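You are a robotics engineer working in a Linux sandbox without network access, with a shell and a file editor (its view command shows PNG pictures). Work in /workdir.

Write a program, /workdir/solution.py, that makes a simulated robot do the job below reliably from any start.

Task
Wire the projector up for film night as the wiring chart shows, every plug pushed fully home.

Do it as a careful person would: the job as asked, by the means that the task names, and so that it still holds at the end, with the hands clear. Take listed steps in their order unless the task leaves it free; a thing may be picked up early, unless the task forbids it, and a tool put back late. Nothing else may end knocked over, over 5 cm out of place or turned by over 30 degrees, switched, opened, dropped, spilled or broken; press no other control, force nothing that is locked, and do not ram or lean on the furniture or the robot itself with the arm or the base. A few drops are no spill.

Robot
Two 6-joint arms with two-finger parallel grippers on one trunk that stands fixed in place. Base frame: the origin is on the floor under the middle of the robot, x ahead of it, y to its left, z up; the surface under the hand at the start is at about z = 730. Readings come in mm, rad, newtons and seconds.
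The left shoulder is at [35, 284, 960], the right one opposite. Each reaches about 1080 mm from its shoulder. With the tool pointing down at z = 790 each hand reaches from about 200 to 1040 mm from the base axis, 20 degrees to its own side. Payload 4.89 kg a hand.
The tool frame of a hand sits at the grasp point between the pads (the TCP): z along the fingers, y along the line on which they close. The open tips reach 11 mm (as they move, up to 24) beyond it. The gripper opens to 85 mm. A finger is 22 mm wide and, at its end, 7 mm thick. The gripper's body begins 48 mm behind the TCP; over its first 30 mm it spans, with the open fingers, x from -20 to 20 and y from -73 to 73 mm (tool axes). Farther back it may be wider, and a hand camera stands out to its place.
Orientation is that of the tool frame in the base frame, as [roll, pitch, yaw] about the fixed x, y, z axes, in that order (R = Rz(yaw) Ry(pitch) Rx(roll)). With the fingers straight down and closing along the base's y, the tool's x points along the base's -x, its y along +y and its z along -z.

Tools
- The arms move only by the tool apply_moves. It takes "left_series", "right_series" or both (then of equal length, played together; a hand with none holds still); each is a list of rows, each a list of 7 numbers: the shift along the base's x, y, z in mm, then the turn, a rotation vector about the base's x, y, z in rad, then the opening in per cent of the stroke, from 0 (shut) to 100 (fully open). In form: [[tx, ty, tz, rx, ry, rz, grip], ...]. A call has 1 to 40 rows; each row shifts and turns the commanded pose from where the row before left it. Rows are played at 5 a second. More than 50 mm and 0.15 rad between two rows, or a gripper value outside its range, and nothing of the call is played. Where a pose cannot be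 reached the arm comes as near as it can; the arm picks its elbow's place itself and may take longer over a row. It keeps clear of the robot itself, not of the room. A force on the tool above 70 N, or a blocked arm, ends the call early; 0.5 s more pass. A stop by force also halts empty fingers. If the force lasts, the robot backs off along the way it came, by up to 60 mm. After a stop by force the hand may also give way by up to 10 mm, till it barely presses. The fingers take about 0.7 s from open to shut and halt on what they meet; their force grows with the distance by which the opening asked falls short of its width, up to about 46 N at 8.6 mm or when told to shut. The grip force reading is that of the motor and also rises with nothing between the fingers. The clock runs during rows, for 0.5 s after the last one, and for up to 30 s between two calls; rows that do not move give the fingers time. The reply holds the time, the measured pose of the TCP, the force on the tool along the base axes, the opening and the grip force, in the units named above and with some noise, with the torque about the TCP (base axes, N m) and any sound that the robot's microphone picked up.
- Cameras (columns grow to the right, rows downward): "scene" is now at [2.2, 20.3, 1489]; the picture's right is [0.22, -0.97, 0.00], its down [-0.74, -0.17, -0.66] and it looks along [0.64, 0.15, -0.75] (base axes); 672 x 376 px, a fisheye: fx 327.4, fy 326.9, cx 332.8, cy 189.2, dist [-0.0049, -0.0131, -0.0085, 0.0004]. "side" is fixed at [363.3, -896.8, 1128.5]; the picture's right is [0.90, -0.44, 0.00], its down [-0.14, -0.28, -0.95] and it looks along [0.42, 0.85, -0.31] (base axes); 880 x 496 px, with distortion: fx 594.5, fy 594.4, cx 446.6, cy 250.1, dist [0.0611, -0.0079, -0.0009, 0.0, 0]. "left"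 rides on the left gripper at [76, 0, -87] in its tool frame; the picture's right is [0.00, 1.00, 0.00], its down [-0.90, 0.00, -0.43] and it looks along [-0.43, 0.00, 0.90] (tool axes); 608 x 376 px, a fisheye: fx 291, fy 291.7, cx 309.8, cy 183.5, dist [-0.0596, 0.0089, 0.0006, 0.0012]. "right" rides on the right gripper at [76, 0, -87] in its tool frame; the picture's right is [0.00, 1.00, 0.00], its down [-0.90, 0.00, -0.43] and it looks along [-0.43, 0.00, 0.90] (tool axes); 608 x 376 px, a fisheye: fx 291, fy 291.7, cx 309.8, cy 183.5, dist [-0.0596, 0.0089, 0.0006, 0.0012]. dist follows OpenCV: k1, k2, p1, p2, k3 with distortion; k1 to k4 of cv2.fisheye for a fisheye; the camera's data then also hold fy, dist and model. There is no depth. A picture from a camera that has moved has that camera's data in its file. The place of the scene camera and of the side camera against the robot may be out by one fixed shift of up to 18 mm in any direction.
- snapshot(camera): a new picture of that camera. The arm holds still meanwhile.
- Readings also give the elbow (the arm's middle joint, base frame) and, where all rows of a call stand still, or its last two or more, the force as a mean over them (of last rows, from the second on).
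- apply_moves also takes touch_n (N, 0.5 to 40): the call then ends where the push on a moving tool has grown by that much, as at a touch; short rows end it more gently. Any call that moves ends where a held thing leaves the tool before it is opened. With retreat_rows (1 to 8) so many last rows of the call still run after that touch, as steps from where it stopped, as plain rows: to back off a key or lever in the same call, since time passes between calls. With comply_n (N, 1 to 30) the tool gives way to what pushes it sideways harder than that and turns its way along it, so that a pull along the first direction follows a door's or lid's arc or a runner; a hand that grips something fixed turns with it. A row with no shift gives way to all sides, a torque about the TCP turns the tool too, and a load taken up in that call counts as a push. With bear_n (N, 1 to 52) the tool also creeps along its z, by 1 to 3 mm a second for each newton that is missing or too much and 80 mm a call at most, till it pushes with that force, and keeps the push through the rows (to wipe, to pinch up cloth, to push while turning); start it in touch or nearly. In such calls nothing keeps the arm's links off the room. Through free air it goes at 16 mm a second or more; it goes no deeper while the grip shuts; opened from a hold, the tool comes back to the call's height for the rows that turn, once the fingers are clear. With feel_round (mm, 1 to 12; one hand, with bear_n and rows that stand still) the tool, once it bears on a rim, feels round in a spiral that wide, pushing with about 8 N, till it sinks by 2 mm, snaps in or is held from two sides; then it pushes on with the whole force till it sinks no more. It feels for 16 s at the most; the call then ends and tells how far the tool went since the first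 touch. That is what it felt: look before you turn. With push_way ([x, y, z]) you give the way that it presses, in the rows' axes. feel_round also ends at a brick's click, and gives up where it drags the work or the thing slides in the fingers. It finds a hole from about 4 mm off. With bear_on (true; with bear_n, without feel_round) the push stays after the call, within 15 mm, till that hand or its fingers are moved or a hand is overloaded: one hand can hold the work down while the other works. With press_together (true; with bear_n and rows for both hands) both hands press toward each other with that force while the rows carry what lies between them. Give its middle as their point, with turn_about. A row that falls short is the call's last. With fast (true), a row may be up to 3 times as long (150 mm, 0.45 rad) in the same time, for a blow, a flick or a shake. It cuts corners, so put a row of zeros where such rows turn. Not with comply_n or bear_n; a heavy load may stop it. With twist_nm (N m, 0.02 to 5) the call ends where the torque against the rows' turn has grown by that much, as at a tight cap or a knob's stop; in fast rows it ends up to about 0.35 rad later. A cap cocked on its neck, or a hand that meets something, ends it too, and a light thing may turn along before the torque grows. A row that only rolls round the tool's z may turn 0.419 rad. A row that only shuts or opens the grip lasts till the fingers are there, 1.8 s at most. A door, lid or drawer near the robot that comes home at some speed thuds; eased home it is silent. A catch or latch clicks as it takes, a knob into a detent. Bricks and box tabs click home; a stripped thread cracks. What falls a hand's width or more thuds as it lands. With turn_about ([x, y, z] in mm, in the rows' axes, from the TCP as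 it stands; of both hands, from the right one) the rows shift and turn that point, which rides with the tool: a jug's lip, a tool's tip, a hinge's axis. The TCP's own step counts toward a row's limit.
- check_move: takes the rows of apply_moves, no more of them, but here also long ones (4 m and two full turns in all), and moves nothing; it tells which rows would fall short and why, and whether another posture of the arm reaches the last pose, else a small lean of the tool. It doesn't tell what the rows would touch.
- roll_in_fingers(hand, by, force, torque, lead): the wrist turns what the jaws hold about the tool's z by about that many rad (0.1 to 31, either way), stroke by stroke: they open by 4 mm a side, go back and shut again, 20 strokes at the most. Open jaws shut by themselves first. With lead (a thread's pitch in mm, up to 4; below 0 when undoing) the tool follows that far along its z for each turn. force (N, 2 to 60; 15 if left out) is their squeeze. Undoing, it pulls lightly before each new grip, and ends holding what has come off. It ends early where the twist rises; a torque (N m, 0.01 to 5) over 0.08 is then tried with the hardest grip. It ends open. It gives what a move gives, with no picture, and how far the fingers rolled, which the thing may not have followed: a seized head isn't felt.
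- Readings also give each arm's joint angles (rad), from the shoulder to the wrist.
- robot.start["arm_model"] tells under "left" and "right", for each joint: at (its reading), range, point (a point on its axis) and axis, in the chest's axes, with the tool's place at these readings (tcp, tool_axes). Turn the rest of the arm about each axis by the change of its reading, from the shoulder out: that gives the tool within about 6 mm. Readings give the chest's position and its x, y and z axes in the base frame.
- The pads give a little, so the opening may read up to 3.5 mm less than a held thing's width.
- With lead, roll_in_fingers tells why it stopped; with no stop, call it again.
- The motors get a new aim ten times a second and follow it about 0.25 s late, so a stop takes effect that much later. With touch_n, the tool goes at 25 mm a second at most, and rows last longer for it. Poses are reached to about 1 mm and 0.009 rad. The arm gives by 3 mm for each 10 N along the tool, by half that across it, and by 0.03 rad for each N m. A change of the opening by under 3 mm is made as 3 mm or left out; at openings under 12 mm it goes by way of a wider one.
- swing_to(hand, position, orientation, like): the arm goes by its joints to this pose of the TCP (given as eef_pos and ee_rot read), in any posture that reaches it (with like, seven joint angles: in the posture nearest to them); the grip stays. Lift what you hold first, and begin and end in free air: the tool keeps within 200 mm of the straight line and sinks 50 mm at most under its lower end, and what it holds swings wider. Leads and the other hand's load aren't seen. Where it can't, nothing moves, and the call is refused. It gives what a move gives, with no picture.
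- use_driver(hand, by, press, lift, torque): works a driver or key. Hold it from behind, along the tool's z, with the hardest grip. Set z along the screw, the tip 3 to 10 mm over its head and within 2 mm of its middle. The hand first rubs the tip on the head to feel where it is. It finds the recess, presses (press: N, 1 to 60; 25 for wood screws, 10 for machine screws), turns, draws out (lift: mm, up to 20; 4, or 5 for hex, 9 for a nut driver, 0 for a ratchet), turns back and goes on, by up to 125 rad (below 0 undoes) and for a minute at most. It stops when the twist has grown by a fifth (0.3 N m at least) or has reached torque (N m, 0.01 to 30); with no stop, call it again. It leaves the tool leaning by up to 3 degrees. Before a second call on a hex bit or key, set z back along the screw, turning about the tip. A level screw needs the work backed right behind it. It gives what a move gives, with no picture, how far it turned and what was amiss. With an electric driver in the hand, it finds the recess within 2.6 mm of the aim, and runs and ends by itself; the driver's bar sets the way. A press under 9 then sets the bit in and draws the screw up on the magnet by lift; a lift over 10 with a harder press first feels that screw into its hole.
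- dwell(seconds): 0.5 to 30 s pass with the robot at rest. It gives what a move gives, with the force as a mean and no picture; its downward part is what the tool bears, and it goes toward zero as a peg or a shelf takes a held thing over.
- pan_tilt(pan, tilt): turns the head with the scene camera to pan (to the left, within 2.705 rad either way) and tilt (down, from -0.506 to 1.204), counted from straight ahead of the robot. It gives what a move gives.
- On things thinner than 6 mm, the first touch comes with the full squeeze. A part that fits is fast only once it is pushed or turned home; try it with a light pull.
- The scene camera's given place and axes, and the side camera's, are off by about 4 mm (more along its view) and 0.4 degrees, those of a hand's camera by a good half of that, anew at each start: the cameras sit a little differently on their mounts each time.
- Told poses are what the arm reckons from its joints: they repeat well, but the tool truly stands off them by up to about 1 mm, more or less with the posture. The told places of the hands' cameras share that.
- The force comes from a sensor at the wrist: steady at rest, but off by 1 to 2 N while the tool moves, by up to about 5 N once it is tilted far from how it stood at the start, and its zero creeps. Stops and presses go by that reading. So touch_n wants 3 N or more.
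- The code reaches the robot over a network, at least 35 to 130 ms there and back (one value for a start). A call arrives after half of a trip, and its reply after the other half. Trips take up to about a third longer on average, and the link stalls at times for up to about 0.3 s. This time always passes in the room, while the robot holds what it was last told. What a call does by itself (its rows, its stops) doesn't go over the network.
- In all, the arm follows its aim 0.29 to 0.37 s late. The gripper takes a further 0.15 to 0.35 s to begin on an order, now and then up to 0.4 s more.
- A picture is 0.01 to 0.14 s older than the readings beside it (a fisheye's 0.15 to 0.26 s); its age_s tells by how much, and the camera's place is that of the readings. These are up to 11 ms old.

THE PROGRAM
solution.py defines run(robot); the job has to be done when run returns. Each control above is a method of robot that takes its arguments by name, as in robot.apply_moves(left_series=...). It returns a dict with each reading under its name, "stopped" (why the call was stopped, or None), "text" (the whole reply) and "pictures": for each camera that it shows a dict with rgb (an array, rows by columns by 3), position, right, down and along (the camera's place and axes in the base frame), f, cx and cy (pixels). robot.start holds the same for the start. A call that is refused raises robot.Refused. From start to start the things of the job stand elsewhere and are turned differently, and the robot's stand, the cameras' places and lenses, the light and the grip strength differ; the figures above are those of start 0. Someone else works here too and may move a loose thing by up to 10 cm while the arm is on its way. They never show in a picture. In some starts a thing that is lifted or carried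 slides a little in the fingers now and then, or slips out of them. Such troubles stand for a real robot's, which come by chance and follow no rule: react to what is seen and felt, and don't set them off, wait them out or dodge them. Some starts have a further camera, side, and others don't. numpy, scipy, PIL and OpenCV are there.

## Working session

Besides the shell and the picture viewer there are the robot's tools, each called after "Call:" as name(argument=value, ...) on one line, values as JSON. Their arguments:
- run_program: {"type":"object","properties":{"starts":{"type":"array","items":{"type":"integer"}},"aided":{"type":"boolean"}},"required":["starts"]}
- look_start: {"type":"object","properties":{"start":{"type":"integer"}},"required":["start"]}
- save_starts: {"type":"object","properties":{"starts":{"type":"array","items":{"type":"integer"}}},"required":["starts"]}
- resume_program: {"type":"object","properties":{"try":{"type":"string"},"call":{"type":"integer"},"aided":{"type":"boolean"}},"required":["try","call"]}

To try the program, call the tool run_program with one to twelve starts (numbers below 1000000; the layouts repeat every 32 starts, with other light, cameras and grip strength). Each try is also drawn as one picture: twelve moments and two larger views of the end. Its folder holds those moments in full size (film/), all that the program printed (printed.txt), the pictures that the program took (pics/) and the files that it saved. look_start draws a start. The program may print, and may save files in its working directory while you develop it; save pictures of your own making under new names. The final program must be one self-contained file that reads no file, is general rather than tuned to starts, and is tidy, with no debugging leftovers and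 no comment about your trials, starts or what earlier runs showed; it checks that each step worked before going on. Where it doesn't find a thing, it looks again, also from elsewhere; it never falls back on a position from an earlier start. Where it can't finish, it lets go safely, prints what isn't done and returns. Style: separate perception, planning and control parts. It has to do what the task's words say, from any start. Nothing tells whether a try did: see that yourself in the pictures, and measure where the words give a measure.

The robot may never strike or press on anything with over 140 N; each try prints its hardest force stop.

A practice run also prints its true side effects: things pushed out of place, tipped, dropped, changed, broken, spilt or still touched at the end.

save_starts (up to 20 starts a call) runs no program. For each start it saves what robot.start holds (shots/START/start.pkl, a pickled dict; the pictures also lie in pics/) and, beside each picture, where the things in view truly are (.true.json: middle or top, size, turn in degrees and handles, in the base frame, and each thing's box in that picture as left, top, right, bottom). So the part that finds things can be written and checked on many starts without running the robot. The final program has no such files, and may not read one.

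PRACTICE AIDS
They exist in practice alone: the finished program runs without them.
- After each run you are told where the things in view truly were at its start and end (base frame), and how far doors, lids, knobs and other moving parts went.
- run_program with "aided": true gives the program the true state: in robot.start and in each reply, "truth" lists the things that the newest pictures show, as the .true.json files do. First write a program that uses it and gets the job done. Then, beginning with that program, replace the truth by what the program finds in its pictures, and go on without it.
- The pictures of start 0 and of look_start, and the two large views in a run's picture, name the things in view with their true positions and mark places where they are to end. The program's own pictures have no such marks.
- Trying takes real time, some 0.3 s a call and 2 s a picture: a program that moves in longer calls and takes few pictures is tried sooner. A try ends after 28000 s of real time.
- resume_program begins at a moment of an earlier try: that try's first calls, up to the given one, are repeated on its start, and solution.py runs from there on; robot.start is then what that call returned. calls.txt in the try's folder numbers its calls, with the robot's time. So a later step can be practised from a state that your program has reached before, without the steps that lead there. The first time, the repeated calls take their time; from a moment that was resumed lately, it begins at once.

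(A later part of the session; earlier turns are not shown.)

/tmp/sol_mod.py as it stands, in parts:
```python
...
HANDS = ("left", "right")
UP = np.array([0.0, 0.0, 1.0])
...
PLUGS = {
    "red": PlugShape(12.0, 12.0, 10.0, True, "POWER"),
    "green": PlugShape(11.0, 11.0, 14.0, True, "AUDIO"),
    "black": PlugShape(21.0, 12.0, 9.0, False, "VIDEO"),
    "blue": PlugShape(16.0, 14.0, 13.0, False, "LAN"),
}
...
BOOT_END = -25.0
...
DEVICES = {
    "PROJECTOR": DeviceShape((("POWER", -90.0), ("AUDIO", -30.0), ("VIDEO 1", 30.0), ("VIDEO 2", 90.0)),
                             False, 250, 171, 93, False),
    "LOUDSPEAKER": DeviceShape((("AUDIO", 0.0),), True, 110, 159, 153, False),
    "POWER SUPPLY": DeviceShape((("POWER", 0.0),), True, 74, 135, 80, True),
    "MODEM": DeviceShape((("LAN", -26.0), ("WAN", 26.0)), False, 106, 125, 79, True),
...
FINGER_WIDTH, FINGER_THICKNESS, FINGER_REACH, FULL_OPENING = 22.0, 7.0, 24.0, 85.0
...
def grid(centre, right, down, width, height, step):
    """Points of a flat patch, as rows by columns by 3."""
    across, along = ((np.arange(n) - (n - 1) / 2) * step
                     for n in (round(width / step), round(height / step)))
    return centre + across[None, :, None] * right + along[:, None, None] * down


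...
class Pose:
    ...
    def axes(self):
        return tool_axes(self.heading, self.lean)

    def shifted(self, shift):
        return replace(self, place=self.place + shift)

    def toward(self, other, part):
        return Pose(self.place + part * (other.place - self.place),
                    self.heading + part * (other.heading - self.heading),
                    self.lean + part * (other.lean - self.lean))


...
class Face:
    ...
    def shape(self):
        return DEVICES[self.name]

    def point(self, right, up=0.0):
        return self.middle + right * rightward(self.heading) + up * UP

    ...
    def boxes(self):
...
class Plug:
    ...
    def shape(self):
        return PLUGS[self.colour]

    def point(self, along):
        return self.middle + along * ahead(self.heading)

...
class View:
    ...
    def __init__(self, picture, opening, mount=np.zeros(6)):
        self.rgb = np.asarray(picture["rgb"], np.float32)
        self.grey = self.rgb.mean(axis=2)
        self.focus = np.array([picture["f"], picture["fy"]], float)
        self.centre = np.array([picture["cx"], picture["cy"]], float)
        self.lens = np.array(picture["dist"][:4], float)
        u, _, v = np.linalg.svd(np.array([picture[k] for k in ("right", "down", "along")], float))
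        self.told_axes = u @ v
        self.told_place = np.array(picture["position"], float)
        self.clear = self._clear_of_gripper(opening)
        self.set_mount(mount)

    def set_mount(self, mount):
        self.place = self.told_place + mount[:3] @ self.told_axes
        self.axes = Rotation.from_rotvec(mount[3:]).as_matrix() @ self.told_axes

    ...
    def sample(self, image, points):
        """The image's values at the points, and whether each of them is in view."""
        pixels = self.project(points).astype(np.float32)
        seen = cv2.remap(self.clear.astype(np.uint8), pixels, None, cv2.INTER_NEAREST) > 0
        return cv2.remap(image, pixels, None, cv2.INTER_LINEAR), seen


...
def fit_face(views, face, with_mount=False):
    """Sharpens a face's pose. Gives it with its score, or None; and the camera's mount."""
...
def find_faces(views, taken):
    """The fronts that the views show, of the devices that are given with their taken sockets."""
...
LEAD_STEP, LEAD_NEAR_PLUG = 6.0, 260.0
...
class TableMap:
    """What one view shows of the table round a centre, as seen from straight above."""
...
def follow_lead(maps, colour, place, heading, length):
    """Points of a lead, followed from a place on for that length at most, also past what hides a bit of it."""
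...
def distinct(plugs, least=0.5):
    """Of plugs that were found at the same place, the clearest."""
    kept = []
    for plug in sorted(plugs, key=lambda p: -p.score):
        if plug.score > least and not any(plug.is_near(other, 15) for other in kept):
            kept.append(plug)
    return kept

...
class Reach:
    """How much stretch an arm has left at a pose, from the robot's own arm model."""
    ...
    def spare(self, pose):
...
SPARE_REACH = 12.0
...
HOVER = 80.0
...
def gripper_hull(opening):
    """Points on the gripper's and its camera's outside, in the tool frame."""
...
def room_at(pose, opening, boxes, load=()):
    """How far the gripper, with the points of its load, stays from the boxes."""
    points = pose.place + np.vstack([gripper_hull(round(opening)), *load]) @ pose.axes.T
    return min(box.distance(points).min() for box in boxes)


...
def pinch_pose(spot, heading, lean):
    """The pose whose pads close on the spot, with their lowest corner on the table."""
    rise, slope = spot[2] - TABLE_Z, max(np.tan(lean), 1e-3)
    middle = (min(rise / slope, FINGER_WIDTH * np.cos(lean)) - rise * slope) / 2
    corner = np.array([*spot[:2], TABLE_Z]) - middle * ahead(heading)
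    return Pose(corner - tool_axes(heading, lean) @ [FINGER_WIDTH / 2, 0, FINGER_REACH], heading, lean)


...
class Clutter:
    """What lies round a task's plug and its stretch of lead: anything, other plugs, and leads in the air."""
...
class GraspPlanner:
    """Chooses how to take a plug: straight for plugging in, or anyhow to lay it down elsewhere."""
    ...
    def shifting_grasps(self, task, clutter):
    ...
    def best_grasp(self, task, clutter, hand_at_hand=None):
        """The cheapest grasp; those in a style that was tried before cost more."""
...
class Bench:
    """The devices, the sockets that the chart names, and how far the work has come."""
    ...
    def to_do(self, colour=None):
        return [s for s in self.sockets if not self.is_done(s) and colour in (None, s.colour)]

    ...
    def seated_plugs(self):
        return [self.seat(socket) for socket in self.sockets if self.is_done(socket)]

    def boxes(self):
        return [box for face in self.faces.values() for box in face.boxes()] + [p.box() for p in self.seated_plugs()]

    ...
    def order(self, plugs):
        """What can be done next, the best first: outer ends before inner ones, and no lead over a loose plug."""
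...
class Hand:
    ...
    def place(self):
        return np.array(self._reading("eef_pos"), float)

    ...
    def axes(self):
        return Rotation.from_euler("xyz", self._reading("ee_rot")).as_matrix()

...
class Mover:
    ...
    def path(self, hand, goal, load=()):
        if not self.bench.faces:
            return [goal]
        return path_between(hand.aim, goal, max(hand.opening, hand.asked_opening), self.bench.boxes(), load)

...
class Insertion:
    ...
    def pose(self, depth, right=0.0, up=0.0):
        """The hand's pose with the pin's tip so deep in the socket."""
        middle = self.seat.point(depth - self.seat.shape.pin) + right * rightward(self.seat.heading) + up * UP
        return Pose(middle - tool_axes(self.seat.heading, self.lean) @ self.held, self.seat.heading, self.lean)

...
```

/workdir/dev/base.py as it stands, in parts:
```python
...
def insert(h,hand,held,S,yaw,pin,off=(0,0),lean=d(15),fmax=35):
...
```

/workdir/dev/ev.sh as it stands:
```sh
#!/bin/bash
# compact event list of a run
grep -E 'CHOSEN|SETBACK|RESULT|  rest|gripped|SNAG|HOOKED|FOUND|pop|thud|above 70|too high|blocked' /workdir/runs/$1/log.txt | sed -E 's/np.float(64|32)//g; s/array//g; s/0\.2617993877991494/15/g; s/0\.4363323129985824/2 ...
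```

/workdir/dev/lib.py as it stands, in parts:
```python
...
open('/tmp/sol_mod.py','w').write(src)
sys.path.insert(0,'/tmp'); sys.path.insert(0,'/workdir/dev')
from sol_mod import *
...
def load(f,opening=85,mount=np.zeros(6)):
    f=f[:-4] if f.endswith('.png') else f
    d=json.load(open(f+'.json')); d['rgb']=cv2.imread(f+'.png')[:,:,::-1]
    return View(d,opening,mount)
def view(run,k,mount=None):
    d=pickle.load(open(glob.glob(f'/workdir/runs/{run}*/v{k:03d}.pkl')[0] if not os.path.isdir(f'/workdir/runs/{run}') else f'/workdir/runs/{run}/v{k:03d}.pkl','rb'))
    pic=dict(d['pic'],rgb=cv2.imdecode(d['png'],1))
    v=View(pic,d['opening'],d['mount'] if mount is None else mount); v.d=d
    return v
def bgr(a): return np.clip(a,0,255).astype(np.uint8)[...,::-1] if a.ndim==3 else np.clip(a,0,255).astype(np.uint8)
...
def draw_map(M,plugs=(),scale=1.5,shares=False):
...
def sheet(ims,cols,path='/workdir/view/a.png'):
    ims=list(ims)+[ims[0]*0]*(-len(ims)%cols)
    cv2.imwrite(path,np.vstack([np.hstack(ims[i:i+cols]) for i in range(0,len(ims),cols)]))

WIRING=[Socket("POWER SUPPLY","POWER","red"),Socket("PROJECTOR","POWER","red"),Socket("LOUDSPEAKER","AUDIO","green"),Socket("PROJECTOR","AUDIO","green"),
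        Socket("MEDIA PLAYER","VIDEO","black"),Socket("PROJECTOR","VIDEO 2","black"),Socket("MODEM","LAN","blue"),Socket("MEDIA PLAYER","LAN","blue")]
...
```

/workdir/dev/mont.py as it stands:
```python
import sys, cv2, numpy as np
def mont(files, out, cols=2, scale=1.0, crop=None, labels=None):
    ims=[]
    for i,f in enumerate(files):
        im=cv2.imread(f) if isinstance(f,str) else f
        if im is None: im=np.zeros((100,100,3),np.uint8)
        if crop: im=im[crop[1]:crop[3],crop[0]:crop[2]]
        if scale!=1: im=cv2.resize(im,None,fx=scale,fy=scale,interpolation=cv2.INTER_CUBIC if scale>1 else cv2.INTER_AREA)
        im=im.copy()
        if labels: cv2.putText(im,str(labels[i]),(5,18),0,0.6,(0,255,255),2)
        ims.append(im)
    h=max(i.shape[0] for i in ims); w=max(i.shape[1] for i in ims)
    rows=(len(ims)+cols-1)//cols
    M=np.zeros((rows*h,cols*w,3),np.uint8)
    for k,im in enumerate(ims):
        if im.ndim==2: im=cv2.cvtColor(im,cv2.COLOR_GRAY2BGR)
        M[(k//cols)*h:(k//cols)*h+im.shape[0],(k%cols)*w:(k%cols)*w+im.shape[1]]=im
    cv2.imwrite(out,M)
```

View /workdir/view/a.png

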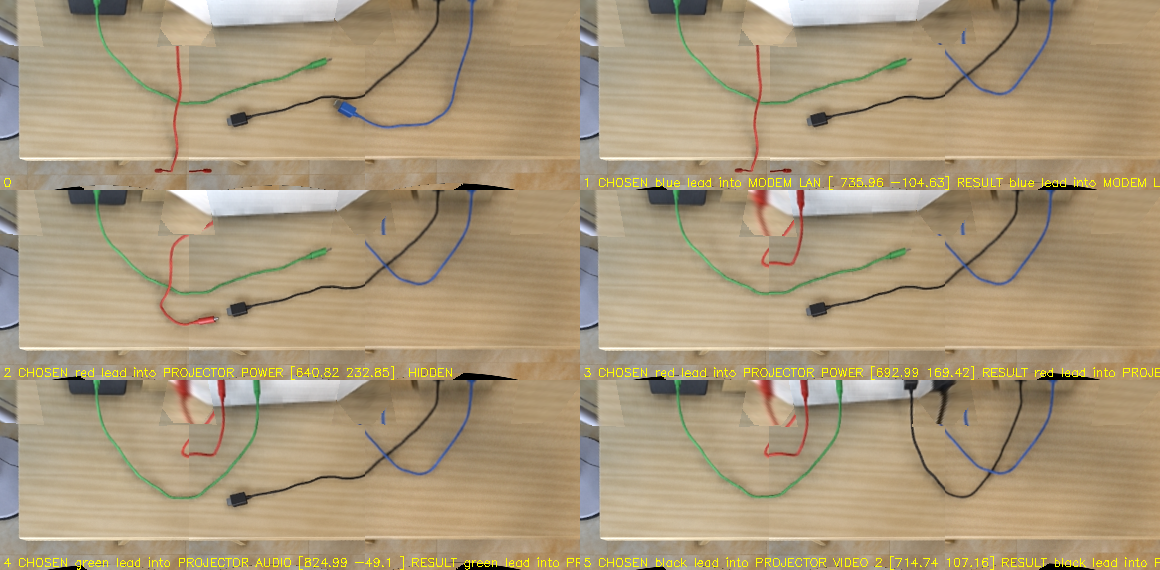

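Call:
run_program(starts=[3009,3042,3077,3110,3144,3191,3225,3258,3293,3326,3359,3392])

```text
start 3009: the program ran to its end; ended at 1140 s after 542 calls; force stops 0; side effects: none; picture: runs/024_start3009/film.png
truly, at the start (base frame, mm): red lead middle [806.0, 66.0, 733.0]; red plug middle [797.0, 269.0, 736.0], turned -7.0 degrees; red plug middle [832.0, -134.0, 736.0], turned -178.0 degrees; green lead middle [675.0, -4.0, 733.0]; green plug middle [656.0, 267.0, 735.0], turned 3.0 degrees; green plug middle [688.0, -276.0, 735.0], turned -177.0 degrees; black lead middle [796.0, -104.0, 734.0]; black plug middle [844.0, 135.0, 736.0], turned -10.0 degrees; black plug middle [744.0, -343.0, 736.0], turned 169.0 degrees; blue lead middle [649.0, -214.0, 733.0]; blue plug middle [634.0, -8.0, 737.0], turned 4.0 degrees; blue plug middle [660.0, -420.0, 737.0], turned -176.0 degrees
truly, at the end (base frame, mm): red lead middle [753.0, 85.0, 757.0]; red plug middle [864.0, 155.0, 782.0], turned -91.0 degrees; red plug middle [847.0, 29.0, 782.0], turned -90.0 degrees; green lead middle [734.0, 120.0, 753.0]; green plug middle [851.0, 301.0, 782.0], turned -80.0 degrees; green plug middle [849.0, -28.0, 782.0], turned -90.0 degrees; black lead middle [742.0, -275.0, 754.0]; black plug middle [848.0, -148.0, 782.0], turned -90.0 degrees; black plug middle [864.0, -397.0, 781.0], turned -90.0 degrees; blue lead middle [766.0, -350.0, 762.0]; blue plug middle [866.0, -249.0, 782.0], turned -90.0 degrees; blue plug middle [866.0, -453.0, 782.0], turned -91.0 degrees
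Done: every plug has snapped home, and none has come out again.

start 3042: the program ran to its end; ended at 986 s after 515 calls; force stops 0; side effects: none; picture: runs/024_start3042/film.png
truly, at the start (base frame, mm): red lead middle [765.0, 127.0, 733.0]; red plug middle [747.0, 331.0, 736.0], turned 4.0 degrees; red plug middle [779.0, -78.0, 736.0], turned -176.0 degrees; green lead middle [719.0, -97.0, 733.0]; green plug middle [756.0, 170.0, 735.0], turned -5.0 degrees; green plug middle [709.0, -364.0, 735.0], turned -168.0 degrees; black lead middle [719.0, -78.0, 733.0]; black plug middle [648.0, 156.0, 736.0], turned 17.0 degrees; black plug middle [788.0, -311.0, 736.0], turned -164.0 degrees; blue lead middle [670.0, -211.0, 733.0]; blue plug middle [669.0, -5.0, 737.0], turned 0.0 degrees; blue plug middle [667.0, -418.0, 737.0], turned 180.0 degrees; loudspeaker middle [947.0, 299.0, 806.0], turned -90.0 degrees; projector middle [933.0, -57.0, 776.0], turned -86.0 degrees
truly, at the end (base frame, mm): red lead middle [750.0, 97.0, 761.0]; red plug middle [864.0, 155.0, 782.0], turned -91.0 degrees; red plug middle [848.0, 30.0, 781.0], turned -85.0 degrees; green lead middle [738.0, 131.0, 755.0]; green plug middle [855.0, 300.0, 782.0], turned -90.0 degrees; green plug middle [854.0, -28.0, 783.0], turned -88.0 degrees; black lead middle [747.0, -273.0, 754.0]; black plug middle [859.0, -148.0, 781.0], turned -85.0 degrees; black plug middle [864.0, -397.0, 782.0], turned -90.0 degrees; blue lead middle [766.0, -350.0, 761.0]; blue plug middle [866.0, -249.0, 782.0], turned -90.0 degrees; blue plug middle [865.0, -453.0, 782.0], turned -91.0 degrees
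Done: every plug has snapped home, and none has come out again.

start 3077: the program ran to its end; ended at 1294 s after 606 calls; force stops 0; side effects: none; picture: runs/024_start3077/film.png
truly, at the start (base frame, mm): red lead middle [799.0, 97.0, 733.0]; red plug middle [775.0, 300.0, 736.0], turned 14.0 degrees; red plug middle [810.0, -107.0, 736.0], turned -175.0 degrees; green lead middle [764.0, -55.0, 733.0]; green plug middle [866.0, 196.0, 735.0], turned -30.0 degrees; green plug middle [706.0, -319.0, 735.0], turned 173.0 degrees; black lead middle [745.0, -175.0, 734.0]; black plug middle [743.0, 70.0, 736.0], turned -3.0 degrees; black plug middle [741.0, -419.0, 736.0], turned -180.0 degrees; blue lead middle [644.0, -235.0, 733.0]; blue plug middle [660.0, -30.0, 737.0], turned -5.0 degrees; blue plug middle [624.0, -441.0, 737.0], turned 175.0 degrees; loudspeaker middle [927.0, 294.0, 806.0], turned -100.0 degrees
truly, at the end (base frame, mm): red lead middle [748.0, 103.0, 761.0]; red plug middle [863.0, 155.0, 782.0], turned -91.0 degrees; red plug middle [842.0, 34.0, 782.0], turned -85.0 degrees; green lead middle [748.0, 136.0, 752.0]; green plug middle [860.0, 305.0, 782.0], turned 79.0 degrees; green plug middle [849.0, -23.0, 782.0], turned 92.0 degrees; black lead middle [745.0, -269.0, 754.0]; black plug middle [855.0, -143.0, 782.0], turned -86.0 degrees; black plug middle [864.0, -396.0, 781.0], turned -93.0 degrees; blue lead middle [766.0, -350.0, 761.0]; blue plug middle [866.0, -249.0, 782.0], turned -90.0 degrees; blue plug middle [866.0, -453.0, 782.0], turned -91.0 degrees
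Looking again, because the plug is not where it was seen, or out of reach.
Looking again, because the plug is not where it was seen, or out of reach.
Done: every plug has snapped home, and none has come out again.

start 3110: the program ran to its end; ended at 940 s after 487 calls; force stops 0; side effects: none; picture: runs/024_start3110/film.png
truly, at the start (base frame, mm): red lead middle [777.0, 50.0, 733.0]; red plug middle [734.0, 251.0, 736.0], turned 13.0 degrees; red plug middle [816.0, -151.0, 736.0], turned -168.0 degrees; green lead middle [679.0, 17.0, 733.0]; green plug middle [665.0, 288.0, 735.0], turned 2.0 degrees; green plug middle [689.0, -255.0, 735.0], turned -178.0 degrees; black lead middle [754.0, -78.0, 734.0]; black plug middle [773.0, 165.0, 736.0], turned -4.0 degrees; black plug middle [737.0, -322.0, 736.0], turned 178.0 degrees; blue lead middle [715.0, -290.0, 733.0]; blue plug middle [725.0, -84.0, 737.0], turned -3.0 degrees; blue plug middle [701.0, -496.0, 737.0], turned 177.0 degrees; projector middle [944.0, -65.0, 776.0], turned -92.0 degrees
truly, at the end (base frame, mm): red lead middle [752.0, 85.0, 758.0]; red plug middle [863.0, 155.0, 782.0], turned -91.0 degrees; red plug middle [851.0, 18.0, 781.0], turned -85.0 degrees; green lead middle [743.0, 122.0, 755.0]; green plug middle [863.0, 289.0, 782.0], turned -87.0 degrees; green plug middle [857.0, -39.0, 782.0], turned -86.0 degrees; black lead middle [748.0, -275.0, 753.0]; black plug middle [863.0, -158.0, 782.0], turned -90.0 degrees; black plug middle [864.0, -397.0, 781.0], turned -89.0 degrees; blue lead middle [766.0, -350.0, 761.0]; blue plug middle [866.0, -249.0, 782.0], turned -90.0 degrees; blue plug middle [865.0, -453.0, 782.0], turned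 -91.0 degrees
Done: every plug has snapped home, and none has come out again.

start 3144: the program ran to its end; ended at 1157 s after 560 calls; force stops 0; side effects: none; picture: runs/024_start3144/film.png
truly, at the start (base frame, mm): red lead middle [873.0, 195.0, 733.0]; red plug middle [865.0, 400.0, 736.0], turned 2.0 degrees; red plug middle [877.0, -9.0, 736.0], turned -178.0 degrees; green lead middle [789.0, -2.0, 733.0]; green plug middle [830.0, 262.0, 735.0], turned 1.0 degrees; green plug middle [766.0, -269.0, 735.0], turned -174.0 degrees; black lead middle [799.0, -78.0, 734.0]; black plug middle [790.0, 166.0, 736.0], turned 0.0 degrees; black plug middle [804.0, -322.0, 736.0], turned -178.0 degrees; blue lead middle [723.0, -234.0, 733.0]; blue plug middle [686.0, -31.0, 737.0], turned 10.0 degrees; blue plug middle [756.0, -438.0, 737.0], turned -170.0 degrees
truly, at the end (base frame, mm): red lead middle [808.0, 144.0, 754.0]; red plug middle [913.0, 205.0, 782.0], turned -84.0 degrees; red plug middle [908.0, 78.0, 781.0], turned -90.0 degrees; green lead middle [784.0, 180.0, 754.0]; green plug middle [886.0, 350.0, 782.0], turned -92.0 degrees; green plug middle [912.0, 21.0, 782.0], turned -88.0 degrees; black lead middle [801.0, -209.0, 754.0]; black plug middle [914.0, -98.0, 783.0], turned -91.0 degrees; black plug middle [913.0, -347.0, 781.0], turned -89.0 degrees; blue lead middle [817.0, -301.0, 760.0]; blue plug middle [916.0, -199.0, 782.0], turned -90.0 degrees; blue plug middle [916.0, -403.0, 782.0], turned -90.0 degrees
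Looking again, because the lead is caught.
Looking again, because something is in the fingers' way.
Done: every plug has snapped home, and none has come out again.

start 3191: the program ran to its end; ended at 1269 s after 624 calls; force stops 0; side effects: none; picture: runs/024_start3191/film.png
truly, at the start (base frame, mm): red lead middle [749.0, 95.0, 733.0]; red plug middle [766.0, 299.0, 736.0], turned -5.0 degrees; red plug middle [728.0, -109.0, 736.0], turned 175.0 degrees; green lead middle [802.0, -13.0, 733.0]; green plug middle [822.0, 258.0, 735.0], turned -5.0 degrees; green plug middle [777.0, -284.0, 735.0], turned 175.0 degrees; black lead middle [882.0, -5.0, 733.0]; black plug middle [875.0, 239.0, 736.0], turned 1.0 degrees; black plug middle [885.0, -250.0, 736.0], turned -179.0 degrees; blue lead middle [709.0, -148.0, 733.0]; blue plug middle [713.0, 58.0, 737.0], turned -2.0 degrees; blue plug middle [701.0, -355.0, 737.0], turned 178.0 degrees
truly, at the end (base frame, mm): red lead middle [814.0, 110.0, 756.0]; red plug middle [914.0, 205.0, 781.0], turned -90.0 degrees; red plug middle [904.0, 70.0, 782.0], turned -86.0 degrees; green lead middle [800.0, 182.0, 753.0]; green plug middle [918.0, 354.0, 782.0], turned -90.0 degrees; green plug middle [907.0, 13.0, 782.0], turned -89.0 degrees; black lead middle [853.0, -53.0, 757.0]; black plug middle [907.0, -106.0, 783.0], turned -93.0 degrees; black plug middle [892.0, -195.0, 736.0], turned -173.0 degrees; blue lead middle [818.0, -301.0, 757.0]; blue plug middle [916.0, -199.0, 782.0], turned -90.0 degrees; blue plug middle [916.0, -403.0, 782.0], turned -91.0 degrees
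Looking again, because the plug is not where it was seen, or out of reach.
Looking again, because no loose plug is in sight and in reach.
Looking again, because no loose plug is in sight and in reach.
Looking again, because no loose plug is in sight and in reach.
Looking again, because no loose plug is in sight and in reach.
Looking again, because no loose plug is in sight and in reach.
Looking again, because no loose plug is in sight and in reach.
Looking again, because no loose plug is in sight and in reach.
Looking again, because no loose plug is in sight and in reach.
Not done, because no loose plug is in sight and in reach:
  black lead into MEDIA PLAYER VIDEO

start 3225: the program ran to its end; ended at 1115 s after 570 calls; force stops 0; side effects: none; picture: runs/024_start3225/film.png
truly, at the start (base frame, mm): red lead middle [863.0, 173.0, 733.0]; red plug middle [847.0, 377.0, 736.0], turned 4.0 degrees; red plug middle [874.0, -32.0, 736.0], turned -176.0 degrees; green lead middle [840.0, 26.0, 733.0]; green plug middle [804.0, 295.0, 735.0], turned 7.0 degrees; green plug middle [872.0, -244.0, 735.0], turned -173.0 degrees; black lead middle [784.0, -46.0, 733.0]; black plug middle [778.0, 199.0, 736.0], turned 1.0 degrees; black plug middle [787.0, -290.0, 736.0], turned -179.0 degrees; blue lead middle [675.0, -61.0, 733.0]; blue plug middle [676.0, 145.0, 737.0], turned -1.0 degrees; blue plug middle [670.0, -268.0, 737.0], turned 179.0 degrees; loudspeaker middle [953.0, 352.0, 806.0], turned -91.0 degrees
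truly, at the end (base frame, mm): red lead middle [811.0, 150.0, 756.0]; red plug middle [914.0, 205.0, 781.0], turned 89.0 degrees; red plug middle [913.0, 86.0, 781.0], turned 87.0 degrees; green lead middle [786.0, 189.0, 754.0]; green plug middle [903.0, 352.0, 782.0], turned -91.0 degrees; green plug middle [910.0, 28.0, 782.0], turned -95.0 degrees; black lead middle [793.0, -215.0, 756.0]; black plug middle [897.0, -91.0, 782.0], turned -96.0 degrees; black plug middle [913.0, -347.0, 781.0], turned -91.0 degrees; blue lead middle [816.0, -301.0, 762.0]; blue plug middle [916.0, -199.0, 782.0], turned -90.0 degrees; blue plug middle [916.0, -403.0, 782.0], turned -90.0 degrees
Done: every plug has snapped home, and none has come out again.

start 3258: the program ran to its end; ended at 954 s after 490 calls; force stops 0; side effects: none; picture: runs/024_start3258/film.png
truly, at the start (base frame, mm): red lead middle [761.0, 56.0, 735.0]; red plug middle [719.0, 256.0, 736.0], turned 7.0 degrees; red plug middle [791.0, -145.0, 736.0], turned 178.0 degrees; green lead middle [695.0, -119.0, 733.0]; green plug middle [686.0, 153.0, 735.0], turned 2.0 degrees; green plug middle [701.0, -391.0, 735.0], turned -178.0 degrees; black lead middle [774.0, -116.0, 733.0]; black plug middle [764.0, 126.0, 736.0], turned 13.0 degrees; black plug middle [772.0, -360.0, 736.0], turned -178.0 degrees; blue lead middle [665.0, -324.0, 733.0]; blue plug middle [640.0, -119.0, 737.0], turned 7.0 degrees; blue plug middle [687.0, -529.0, 737.0], turned -173.0 degrees
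truly, at the end (base frame, mm): red lead middle [764.0, 35.0, 757.0]; red plug middle [864.0, 105.0, 782.0], turned -90.0 degrees; red plug middle [863.0, -9.0, 782.0], turned -94.0 degrees; green lead middle [730.0, 100.0, 755.0]; green plug middle [836.0, 256.0, 782.0], turned -98.0 degrees; green plug middle [860.0, -66.0, 782.0], turned -95.0 degrees; black lead middle [745.0, -315.0, 754.0]; black plug middle [847.0, -186.0, 782.0], turned -94.0 degrees; black plug middle [864.0, -447.0, 781.0], turned -91.0 degrees; blue lead middle [767.0, -401.0, 762.0]; blue plug middle [866.0, -299.0, 782.0], turned -90.0 degrees; blue plug middle [866.0, -503.0, 782.0], turned -90.0 degrees
Done: every plug has snapped home, and none has come out again.

start 3293: the program ran to its end; ended at 1172 s after 567 calls; force stops 0; side effects: none; picture: runs/024_start3293/film.png
truly, at the start (base frame, mm): red lead middle [806.0, 57.0, 733.0]; red plug middle [769.0, 258.0, 736.0], turned 10.0 degrees; red plug middle [840.0, -145.0, 736.0], turned -170.0 degrees; green lead middle [668.0, -41.0, 733.0]; green plug middle [658.0, 231.0, 735.0], turned 2.0 degrees; green plug middle [674.0, -313.0, 735.0], turned -178.0 degrees; black lead middle [733.0, -95.0, 733.0]; black plug middle [744.0, 149.0, 736.0], turned -2.0 degrees; black plug middle [697.0, -335.0, 736.0], turned 169.0 degrees; blue lead middle [730.0, -214.0, 734.0]; blue plug middle [720.0, -13.0, 737.0], turned 18.0 degrees; blue plug middle [713.0, -418.0, 737.0], turned 178.0 degrees
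truly, at the end (base frame, mm): red lead middle [753.0, 96.0, 761.0]; red plug middle [864.0, 155.0, 782.0], turned -90.0 degrees; red plug middle [856.0, 33.0, 782.0], turned -86.0 degrees; green lead middle [721.0, 127.0, 754.0]; green plug middle [816.0, 298.0, 782.0], turned -86.0 degrees; green plug middle [860.0, -25.0, 782.0], turned -87.0 degrees; black lead middle [750.0, -268.0, 753.0]; black plug middle [863.0, -145.0, 782.0], turned -89.0 degrees; black plug middle [864.0, -397.0, 781.0], turned -91.0 degrees; blue lead middle [767.0, -352.0, 760.0]; blue plug middle [866.0, -249.0, 782.0], turned -90.0 degrees; blue plug middle [866.0, -453.0, 782.0], turned -89.0 degrees
Done: every plug has snapped home, and none has come out again.

start 3326: the program ran to its end; ended at 1119 s after 545 calls; force stops 0; side effects: none; picture: runs/024_start3326/film.png
truly, at the start (base frame, mm): red lead middle [870.0, 170.0, 733.0]; red plug middle [863.0, 375.0, 736.0], turned 2.0 degrees; red plug middle [874.0, -34.0, 736.0], turned -178.0 degrees; green lead middle [825.0, 95.0, 733.0]; green plug middle [809.0, 366.0, 735.0], turned 3.0 degrees; green plug middle [837.0, -177.0, 735.0], turned -177.0 degrees; black lead middle [890.0, 23.0, 733.0]; black plug middle [896.0, 267.0, 736.0], turned -2.0 degrees; black plug middle [881.0, -222.0, 736.0], turned 178.0 degrees; blue lead middle [752.0, -194.0, 733.0]; blue plug middle [775.0, 12.0, 737.0], turned -7.0 degrees; blue plug middle [725.0, -398.0, 737.0], turned 173.0 degrees
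truly, at the end (base frame, mm): red lead middle [797.0, 190.0, 760.0]; red plug middle [914.0, 255.0, 781.0], turned -91.0 degrees; red plug middle [888.0, 116.0, 781.0], turned -81.0 degrees; green lead middle [788.0, 220.0, 754.0]; green plug middle [908.0, 390.0, 782.0], turned -91.0 degrees; green plug middle [897.0, 59.0, 782.0], turned -83.0 degrees; black lead middle [797.0, -177.0, 752.0]; black plug middle [911.0, -59.0, 781.0], turned -87.0 degrees; black plug middle [914.0, -297.0, 781.0], turned -89.0 degrees; blue lead middle [816.0, -250.0, 760.0]; blue plug middle [916.0, -149.0, 782.0], turned -90.0 degrees; blue plug middle [916.0, -353.0, 782.0], turned -91.0 degrees
Looking again, because the plug is not where it was seen, or out of reach.
Done: every plug has snapped home, and none has come out again.

start 3359: the program ran to its end; ended at 1083 s after 533 calls; force stops 0; side effects: none; picture: runs/024_start3359/film.png
truly, at the start (base frame, mm): red lead middle [824.0, 102.0, 733.0]; red plug middle [819.0, 307.0, 736.0], turned 1.0 degrees; red plug middle [825.0, -103.0, 736.0], turned -179.0 degrees; green lead middle [701.0, 136.0, 733.0]; green plug middle [676.0, 407.0, 735.0], turned 5.0 degrees; green plug middle [722.0, -135.0, 735.0], turned -175.0 degrees; black lead middle [790.0, -235.0, 733.0]; black plug middle [774.0, 9.0, 736.0], turned 3.0 degrees; black plug middle [803.0, -479.0, 736.0], turned -177.0 degrees; blue lead middle [689.0, -66.0, 733.0]; blue plug middle [651.0, 137.0, 737.0], turned 10.0 degrees; blue plug middle [723.0, -270.0, 737.0], turned -170.0 degrees
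truly, at the end (base frame, mm): red lead middle [752.0, 146.0, 759.0]; red plug middle [864.0, 205.0, 782.0], turned -91.0 degrees; red plug middle [853.0, 79.0, 782.0], turned -88.0 degrees; green lead middle [747.0, 191.0, 757.0]; green plug middle [867.0, 360.0, 782.0], turned -90.0 degrees; green plug middle [856.0, 21.0, 782.0], turned -89.0 degrees; black lead middle [745.0, -228.0, 754.0]; black plug middle [855.0, -99.0, 781.0], turned -88.0 degrees; black plug middle [864.0, -347.0, 782.0], turned -90.0 degrees; blue lead middle [766.0, -301.0, 762.0]; blue plug middle [866.0, -199.0, 782.0], turned -90.0 degrees; blue plug middle [866.0, -403.0, 782.0], turned -90.0 degrees
Done: every plug has snapped home, and none has come out again.

start 3392: the program ran to its end; ended at 1133 s after 568 calls; force stops 0; side effects: none; picture: runs/024_start3392/film.png
truly, at the start (base frame, mm): red lead middle [774.0, 122.0, 733.0]; red plug middle [758.0, 326.0, 736.0], turned 4.0 degrees; red plug middle [786.0, -82.0, 736.0], turned -176.0 degrees; green lead middle [763.0, -32.0, 733.0]; green plug middle [721.0, 237.0, 735.0], turned 8.0 degrees; green plug middle [801.0, -301.0, 735.0], turned -172.0 degrees; black lead middle [825.0, -268.0, 733.0]; black plug middle [825.0, -23.0, 736.0], turned 0.0 degrees; black plug middle [822.0, -512.0, 736.0], turned 180.0 degrees; blue lead middle [644.0, -184.0, 733.0]; blue plug middle [645.0, 23.0, 737.0], turned -1.0 degrees; blue plug middle [639.0, -390.0, 737.0], turned 179.0 degrees; loudspeaker middle [916.0, 280.0, 806.0], turned -86.0 degrees
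truly, at the end (base frame, mm): red lead middle [757.0, 93.0, 760.0]; red plug middle [863.0, 155.0, 782.0], turned -91.0 degrees; red plug middle [864.0, 25.0, 781.0], turned -89.0 degrees; green lead middle [737.0, 114.0, 752.0]; green plug middle [850.0, 276.0, 782.0], turned -86.0 degrees; green plug middle [867.0, -32.0, 782.0], turned -90.0 degrees; black lead middle [749.0, -274.0, 754.0]; black plug middle [865.0, -152.0, 782.0], turned -90.0 degrees; black plug middle [863.0, -396.0, 781.0], turned -91.0 degrees; blue lead middle [766.0, -351.0, 761.0]; blue plug middle [866.0, -249.0, 782.0], turned -90.0 degrees; blue plug middle [866.0, -453.0, 782.0], turned -90.0 degrees
Done: every plug has snapped home, and none has come out again.
```

```bash
cd /workdir; cat > /tmp/t57.py <<'E'
import sys; sys.path.insert(0,'/workdir/dev')
from lib import *
run='/workdir/runs/'+sys.argv[1]
js=sorted(glob.glob(run+'/pics/*.json'),key=lambda f:int(os.path.basename(f).split('_')[0]))
js=[j for j in js if j.endswith(('left.json','right.json'))]
D=[json.load(open(j)) for j in js]
ims=[];i=0
while i<len(js)-2:
    if all(abs(D[i+k]['position'][2]-1030)<3 and abs(D[i+k]['position'][0]-595)<6 for k in range(3)):
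        V=[load(js[i+k][:-5]) for k in range(3)]; mid=np.mean([v.place[1] for v in V])
        pts=grid(np.array([800,mid-25,733.]),np.array([0,-1.,0]),np.array([-1.,0,0]),1040,340,1.7)
        best=np.full(pts.shape[:2],1e9); im=np.zeros(pts.shape,np.float32)
        for v in V:
            rgb,seen=v.sample(v.rgb,pts); rgb*=150/np.median(rgb[seen]); d=abs(pts[...,1]-v.place[1])+1e3*~seen
            im[d<best]=rgb[d<best]; best=np.minimum(best,d)
        im=bgr(im).copy(); cv2.putText(im,os.path.basename(js[i])[:-5],(3,im.shape[0]-4),0,0.45,(0,0,255),1); ims.append(im); i+=3
    else: i+=1
print(len(ims))
a,b=(int(x) for x in sys.argv[2].split(':'))
sheet(ims[a:b],2)
print(' '.join(os.path.basename(j)[:-5]+str([round(v) for v in d['position']]).replace(' ','') for j,d in list(zip(js,D))[-9:]))
E
python /tmp/t57.py 024_start3191 0:14
```

```text
21
667_left[692,153,1033] 668_right[692,-555,1034] 670_left[595,329,1029] 671_right[596,-375,1030] 673_right[596,-14,1031] 675_left[692,444,1033] 676_right[693,-194,1034] 678_left[692,154,1033] 679_right[693,-554,1034]
```

View /workdir/view/a.png

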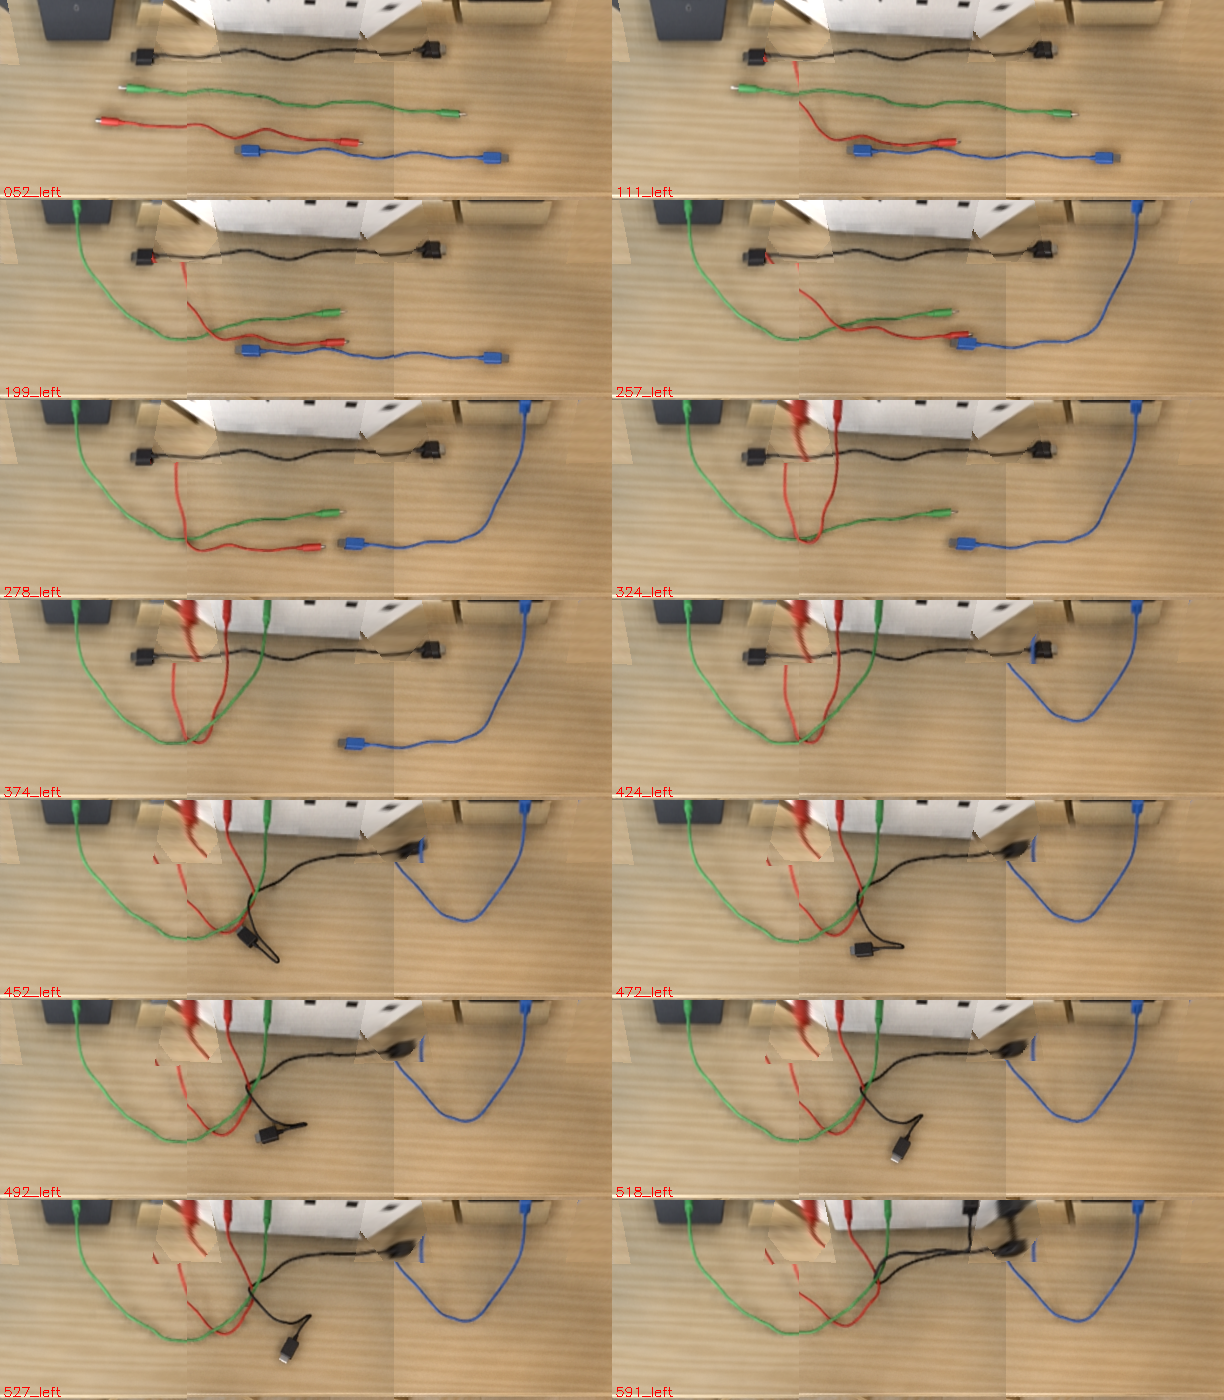

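```bash
cd /workdir && cat > /tmp/replay.py <<'E'
import sys; sys.path.insert(0,'/workdir/dev')
from lib import *
def setup(name,lay):
    run='/workdir/runs/'+name
    js=sorted(glob.glob(run+'/pics/*.json'),key=lambda f:int(os.path.basename(f).split('_')[0]))
    js=[j[:-5] for j in js if j.endswith(('left.json','right.json')) and not os.path.basename(j).startswith('000')]
    V=[load(j) for j in js[:20]]
    b=Bench(); b.faces=find_faces(V[:4],{n:frozenset() for n in DEVICES}); M={}
    for h,vs,n in(('left',V[4:12],0),('right',V[12:20],1)):
        f,M[h]=fit_face(vs,b.faces['PROJECTOR'],with_mount=True); b.faces['PROJECTOR']=f
        for v in V[n:4:2]: v.set_mount(M[h])
    for n,f in b.faces.items():
        if n!='PROJECTOR': b.faces[n]=fit_face(V[:4],f)[0] or f
    b.first_faces=dict(b.faces); b.sockets=WIRING
    start=pickle.load(open(f'/workdir/shots/{lay}/start.pkl','rb'))
    R={h:Reach(start,h) for h in HANDS}
    def pics(first,count=3):
        i=next(k for k,j in enumerate(js) if int(os.path.basename(j).split('_')[0])==first)
        return [load(j,85,M[j.split('_')[-1]]) for j in js[i:i+count]]
    return b,R,pics
def survey(b,V):
    for name in ('PROJECTOR','LOUDSPEAKER'):
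        f=fit_face(V,b.faces[name])[0]
        if f and np.linalg.norm((f.middle-b.faces[name].middle)[:2])>5: b.faces[name]=f
    maps=[TableMap(v,list(b.faces.values()),b.seated_plugs(),np.array([780.,v.place[1]]),310,1.25) for v in V]
    plugs=[p for c in PLUGS for p in distinct([p for m in maps for p in m.plugs(c)])[:len(b.to_do(c))]]
    return maps,plugs
def show(g,plug):
    return g and (g.hand,g.style[0],g.back,'head',round(np.degrees(g.pose.heading)),'lean',round(np.degrees(g.pose.lean)),g.pose.place[:2],round(g.cost,1))
E
cat > /tmp/t58.py <<'E'
sys=__import__('sys'); sys.path.insert(0,'/tmp')
from replay import *
b,R,pics=setup('024_start3191',23)
for f in b.faces.values(): print(f.name,f.middle,round(np.degrees(f.heading),1))
maps,plugs=survey(b,pics(52))
P=GraspPlanner(R,b.boxes())
for p in plugs: print(p.colour,p.middle,round(np.degrees(p.heading)),round(p.score,2),len(p.lead))
for t in b.order(plugs):
    c=Clutter(maps,t); print(t.socket,'CLEAR' if t.keep_out else '',show(P.best_grasp(t,c),t.plug))
for t in b.order(plugs):
    if t.plug.colour=='black' and not t.keep_out:
        c=Clutter(maps,t); L=[]
        for g in P.shifting_grasps(t,c):
            ab=g.pose.shifted(HOVER*UP)
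            sp=min(R[g.hand].spare(g.pose),R[g.hand].spare(ab)); rm=min(room_at(g.pose.toward(ab,k),g.opening,P.boxes) for k in (0,.3,.6))
            L.append((min(sp-SPARE_REACH,rm-4),round(sp),round(rm,1),show(g,t.plug)))
        print(t.socket)
        for l in sorted(L,key=lambda l:-l[0])[:6]: print('  ',l[1:])
E
python /tmp/t58.py; dev/ev.sh 013_start23 2>/dev/null | head -6 | cut -c1-170
```

```text
MODEM [ 928.96 -223.91  782.87] 0.3
LOUDSPEAKER [898.5  353.1  783.55] 1.0
PROJECTOR [911.51  -7.14 782.5 ] -3.6
MEDIA PLAYER [ 930.57 -373.71  782.47] -0.2
POWER SUPPLY [927.16 205.47 783.3 ] 0.1
red [ 728.46 -108.14  736.  ] -96 0.96 44
red [765.71 298.72 736.  ] 86 0.92 41
green [ 779.21 -278.79  735.5 ] -96 0.73 33
green [822.21 254.22 735.5 ] 86 0.61 33
black [ 883.96 -249.89  736.  ] -90 0.69 1
black [880.96 243.61 736.  ] 88 0.66 2
blue [ 702.21 -352.29  737.  ] -92 0.91 44
blue [714.71  58.61 737.  ] 90 0.82 44
black lead into MEDIA PLAYER VIDEO  None
red lead into POWER SUPPLY POWER  ('left', 'straight', 0.0, 'head', 86, 'lean', 15, array([765.12, 290.33]), np.float64(-0.2))
blue lead into MEDIA PLAYER LAN  ('right', 'straight', 0.0, 'head', -92, 'lean', 15, array([ 702.5 , -344.02]), np.float64(-0.2))
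red lead into POWER SUPPLY POWER CLEAR ('left', 'shift', 0.0, 'head', 86, 'lean', 0, array([765.71, 298.72]), np.float64(0.9))
green lead into LOUDSPEAKER AUDIO  ('left', 'straight', 0.0, 'head', 86, 'lean', 15, array([821.64, 246.12]), np.float64(-0.2))
black lead into PROJECTOR VIDEO 2  ('left', 'shift', 0.0, 'head', 43, 'lean', 30, array([876.62, 239.56]), np.float64(7.1))
green lead into PROJECTOR AUDIO  ('right', 'straight', 0.0, 'head', -96, 'lean', 15, array([ 780.06, -270.72]), np.float64(-0.1))
red lead into PROJECTOR POWER  ('right', 'shift', 67.0, 'head', -97, 'lean', 0, array([733.48, -35.38]), np.float64(2.1))
black lead into MEDIA PLAYER VIDEO CLEAR None
blue lead into MODEM LAN  ('right', 'straight', 0.0, 'head', 90, 'lean', 15, array([714.71,  50.34]), np.float64(-0.2))
black lead into MEDIA PLAYER VIDEO
   (142, np.float64(0.8), ('right', 'shift', 0.0, 'head', -45, 'lean', 30, array([ 879.76, -245.69]), np.float64(1.7)))
   (96, np.float64(-8.7), ('right', 'shift', 0.0, 'head', -65, 'lean', 20, array([ 881.84, -245.34]), np.float64(1.5)))
   (77, np.float64(-12.6), ('right', 'shift', 0.0, 'head', -90, 'lean', 0, array([ 883.96, -249.89]), np.float64(1.0)))
   (77, np.float64(-12.6), ('right', 'shift', 0.0, 'head', 90, 'lean', 0, array([ 883.96, -249.89]), np.float64(1.3)))
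   (61, np.float64(-12.7), ('right', 'shift', 0.0, 'head', -90, 'lean', 15, array([ 883.96, -244.48]), np.float64(1.1)))
   (19, np.float64(-23.3), ('right', 'shift', 0.0, 'head', -115, 'lean', 20, array([ 886.08, -245.34]), np.float64(1.6)))
black lead into PROJECTOR VIDEO 2
   (147, np.float64(5.2), ('left', 'shift', 0.0, 'head', 43, 'lean', 30, array([876.62, 239.56]), np.float64(7.1)))
   (100, np.float64(-6.7), ('left', 'shift', 0.0, 'head', 63, 'lean', 20, array([878.68, 239.13]), np.float64(6.9)))
   (79, np.float64(-9.2), ('left', 'shift', 0.0, 'head', 88, 'lean', 0, array([880.96, 243.61]), np.float64(2.9)))
   (79, np.float64(-9.7), ('left', 'shift', 0.0, 'head', -92, 'lean', 0, array([880.96, 243.61]), np.float64(3.3)))
   (23, np.float64(-11.5), ('left', 'shift', 0.0, 'head', 113, 'lean', 20, array([882.92, 238.99]), np.float64(7.0)))
   (65, np.float64(-12.3), ('left', 'shift', 0.0, 'head', 88, 'lean', 15, array([880.77, 238.21]), np.float64(6.5)))
```

```bash
cd /workdir && cat > /tmp/t59.py <<'E'
sys=__import__('sys'); sys.path.insert(0,'/tmp')
from replay import *
b,R,pics=setup('024_start3191',23)
maps,plugs=survey(b,pics(52))
ims=[draw_map(m,m.plugs('black'),scale=1.2)[:240] for m in maps]
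w=min(i.shape[1] for i in ims); ims=[i[:,:w] for i in ims]
ims+= [draw_map(m,m.plugs('black'),scale=1.2,shares=True)[:240,:w] for m in maps]
sheet([ims[k] for k in (0,3,2,5,1,4)],2)
P=GraspPlanner(R,b.boxes())
for p in plugs:
    if p.colour=='black':
        print(p.middle,'all maps:',len(follow_lead(maps,'black',p.point(BOOT_END),p.heading+np.pi,LEAD_NEAR_PLUG)))
        s=-np.sign(p.heading); hand='left' if p.heading>0 else 'right'
        for skew,lean in((25,20),(25,40),(35,40),(45,30),(45,40),(45,50),(35,50),(55,40)):
            k=np.radians(skew); span=p.shape.width/np.cos(k)+FINGER_WIDTH*np.tan(k)
            pose=pinch_pose(p.middle,p.heading+s*k,np.radians(lean)); ab=pose.shifted(HOVER*UP)
            print('  ',skew,lean,round(span),[round(min(room_at(pose.toward(ab,q),span+m,P.boxes) for q in (0,.3,.6)),1) for m in (10,5)],round(R[hand].spare(pose)),'lowest',round((pose.place+gripper_hull(round(span+10))@pose.axes.T)[:,2].min()-730,1))
E
python /tmp/t59.py
```

```text
[ 883.96 -249.89  736.  ] all maps: 1
   25 20 33 [np.float64(-8.7), np.float64(-7.1)] 102 lowest 0.0
   25 40 33 [np.float64(-2.9), np.float64(-1.8)] 107 lowest 0.0
   35 40 41 [np.float64(2.5), np.float64(4.6)] 131 lowest 0.0
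   45 30 52 [np.float64(0.8), np.float64(2.6)] 144 lowest 0.0
   45 40 52 [np.float64(1.7), np.float64(3.4)] 153 lowest 0.0
   45 50 52 [np.float64(2.1), np.float64(3.9)] 154 lowest -6.5
   35 50 41 [np.float64(4.4), np.float64(6.4)] 131 lowest -6.5
   55 40 68 [np.float64(0.4), np.float64(1.8)] 173 lowest 0.0
[880.96 243.61 736.  ] all maps: 2
   25 20 33 [np.float64(-7.4), np.float64(-6.7)] 106 lowest 0.0
   25 40 33 [np.float64(0.2), np.float64(1.2)] 112 lowest 0.0
   35 40 41 [np.float64(5.2), np.float64(7.2)] 136 lowest 0.0
   45 30 52 [np.float64(3.5), np.float64(5.2)] 149 lowest 0.0
   45 40 52 [np.float64(3.3), np.float64(5.0)] 158 lowest 0.0
   45 50 52 [np.float64(3.8), np.float64(5.5)] 160 lowest -6.5
   35 50 41 [np.float64(5.6), np.float64(7.6)] 136 lowest -6.5
   55 40 68 [np.float64(2.6), np.float64(4.0)] 178 lowest 0.0
```

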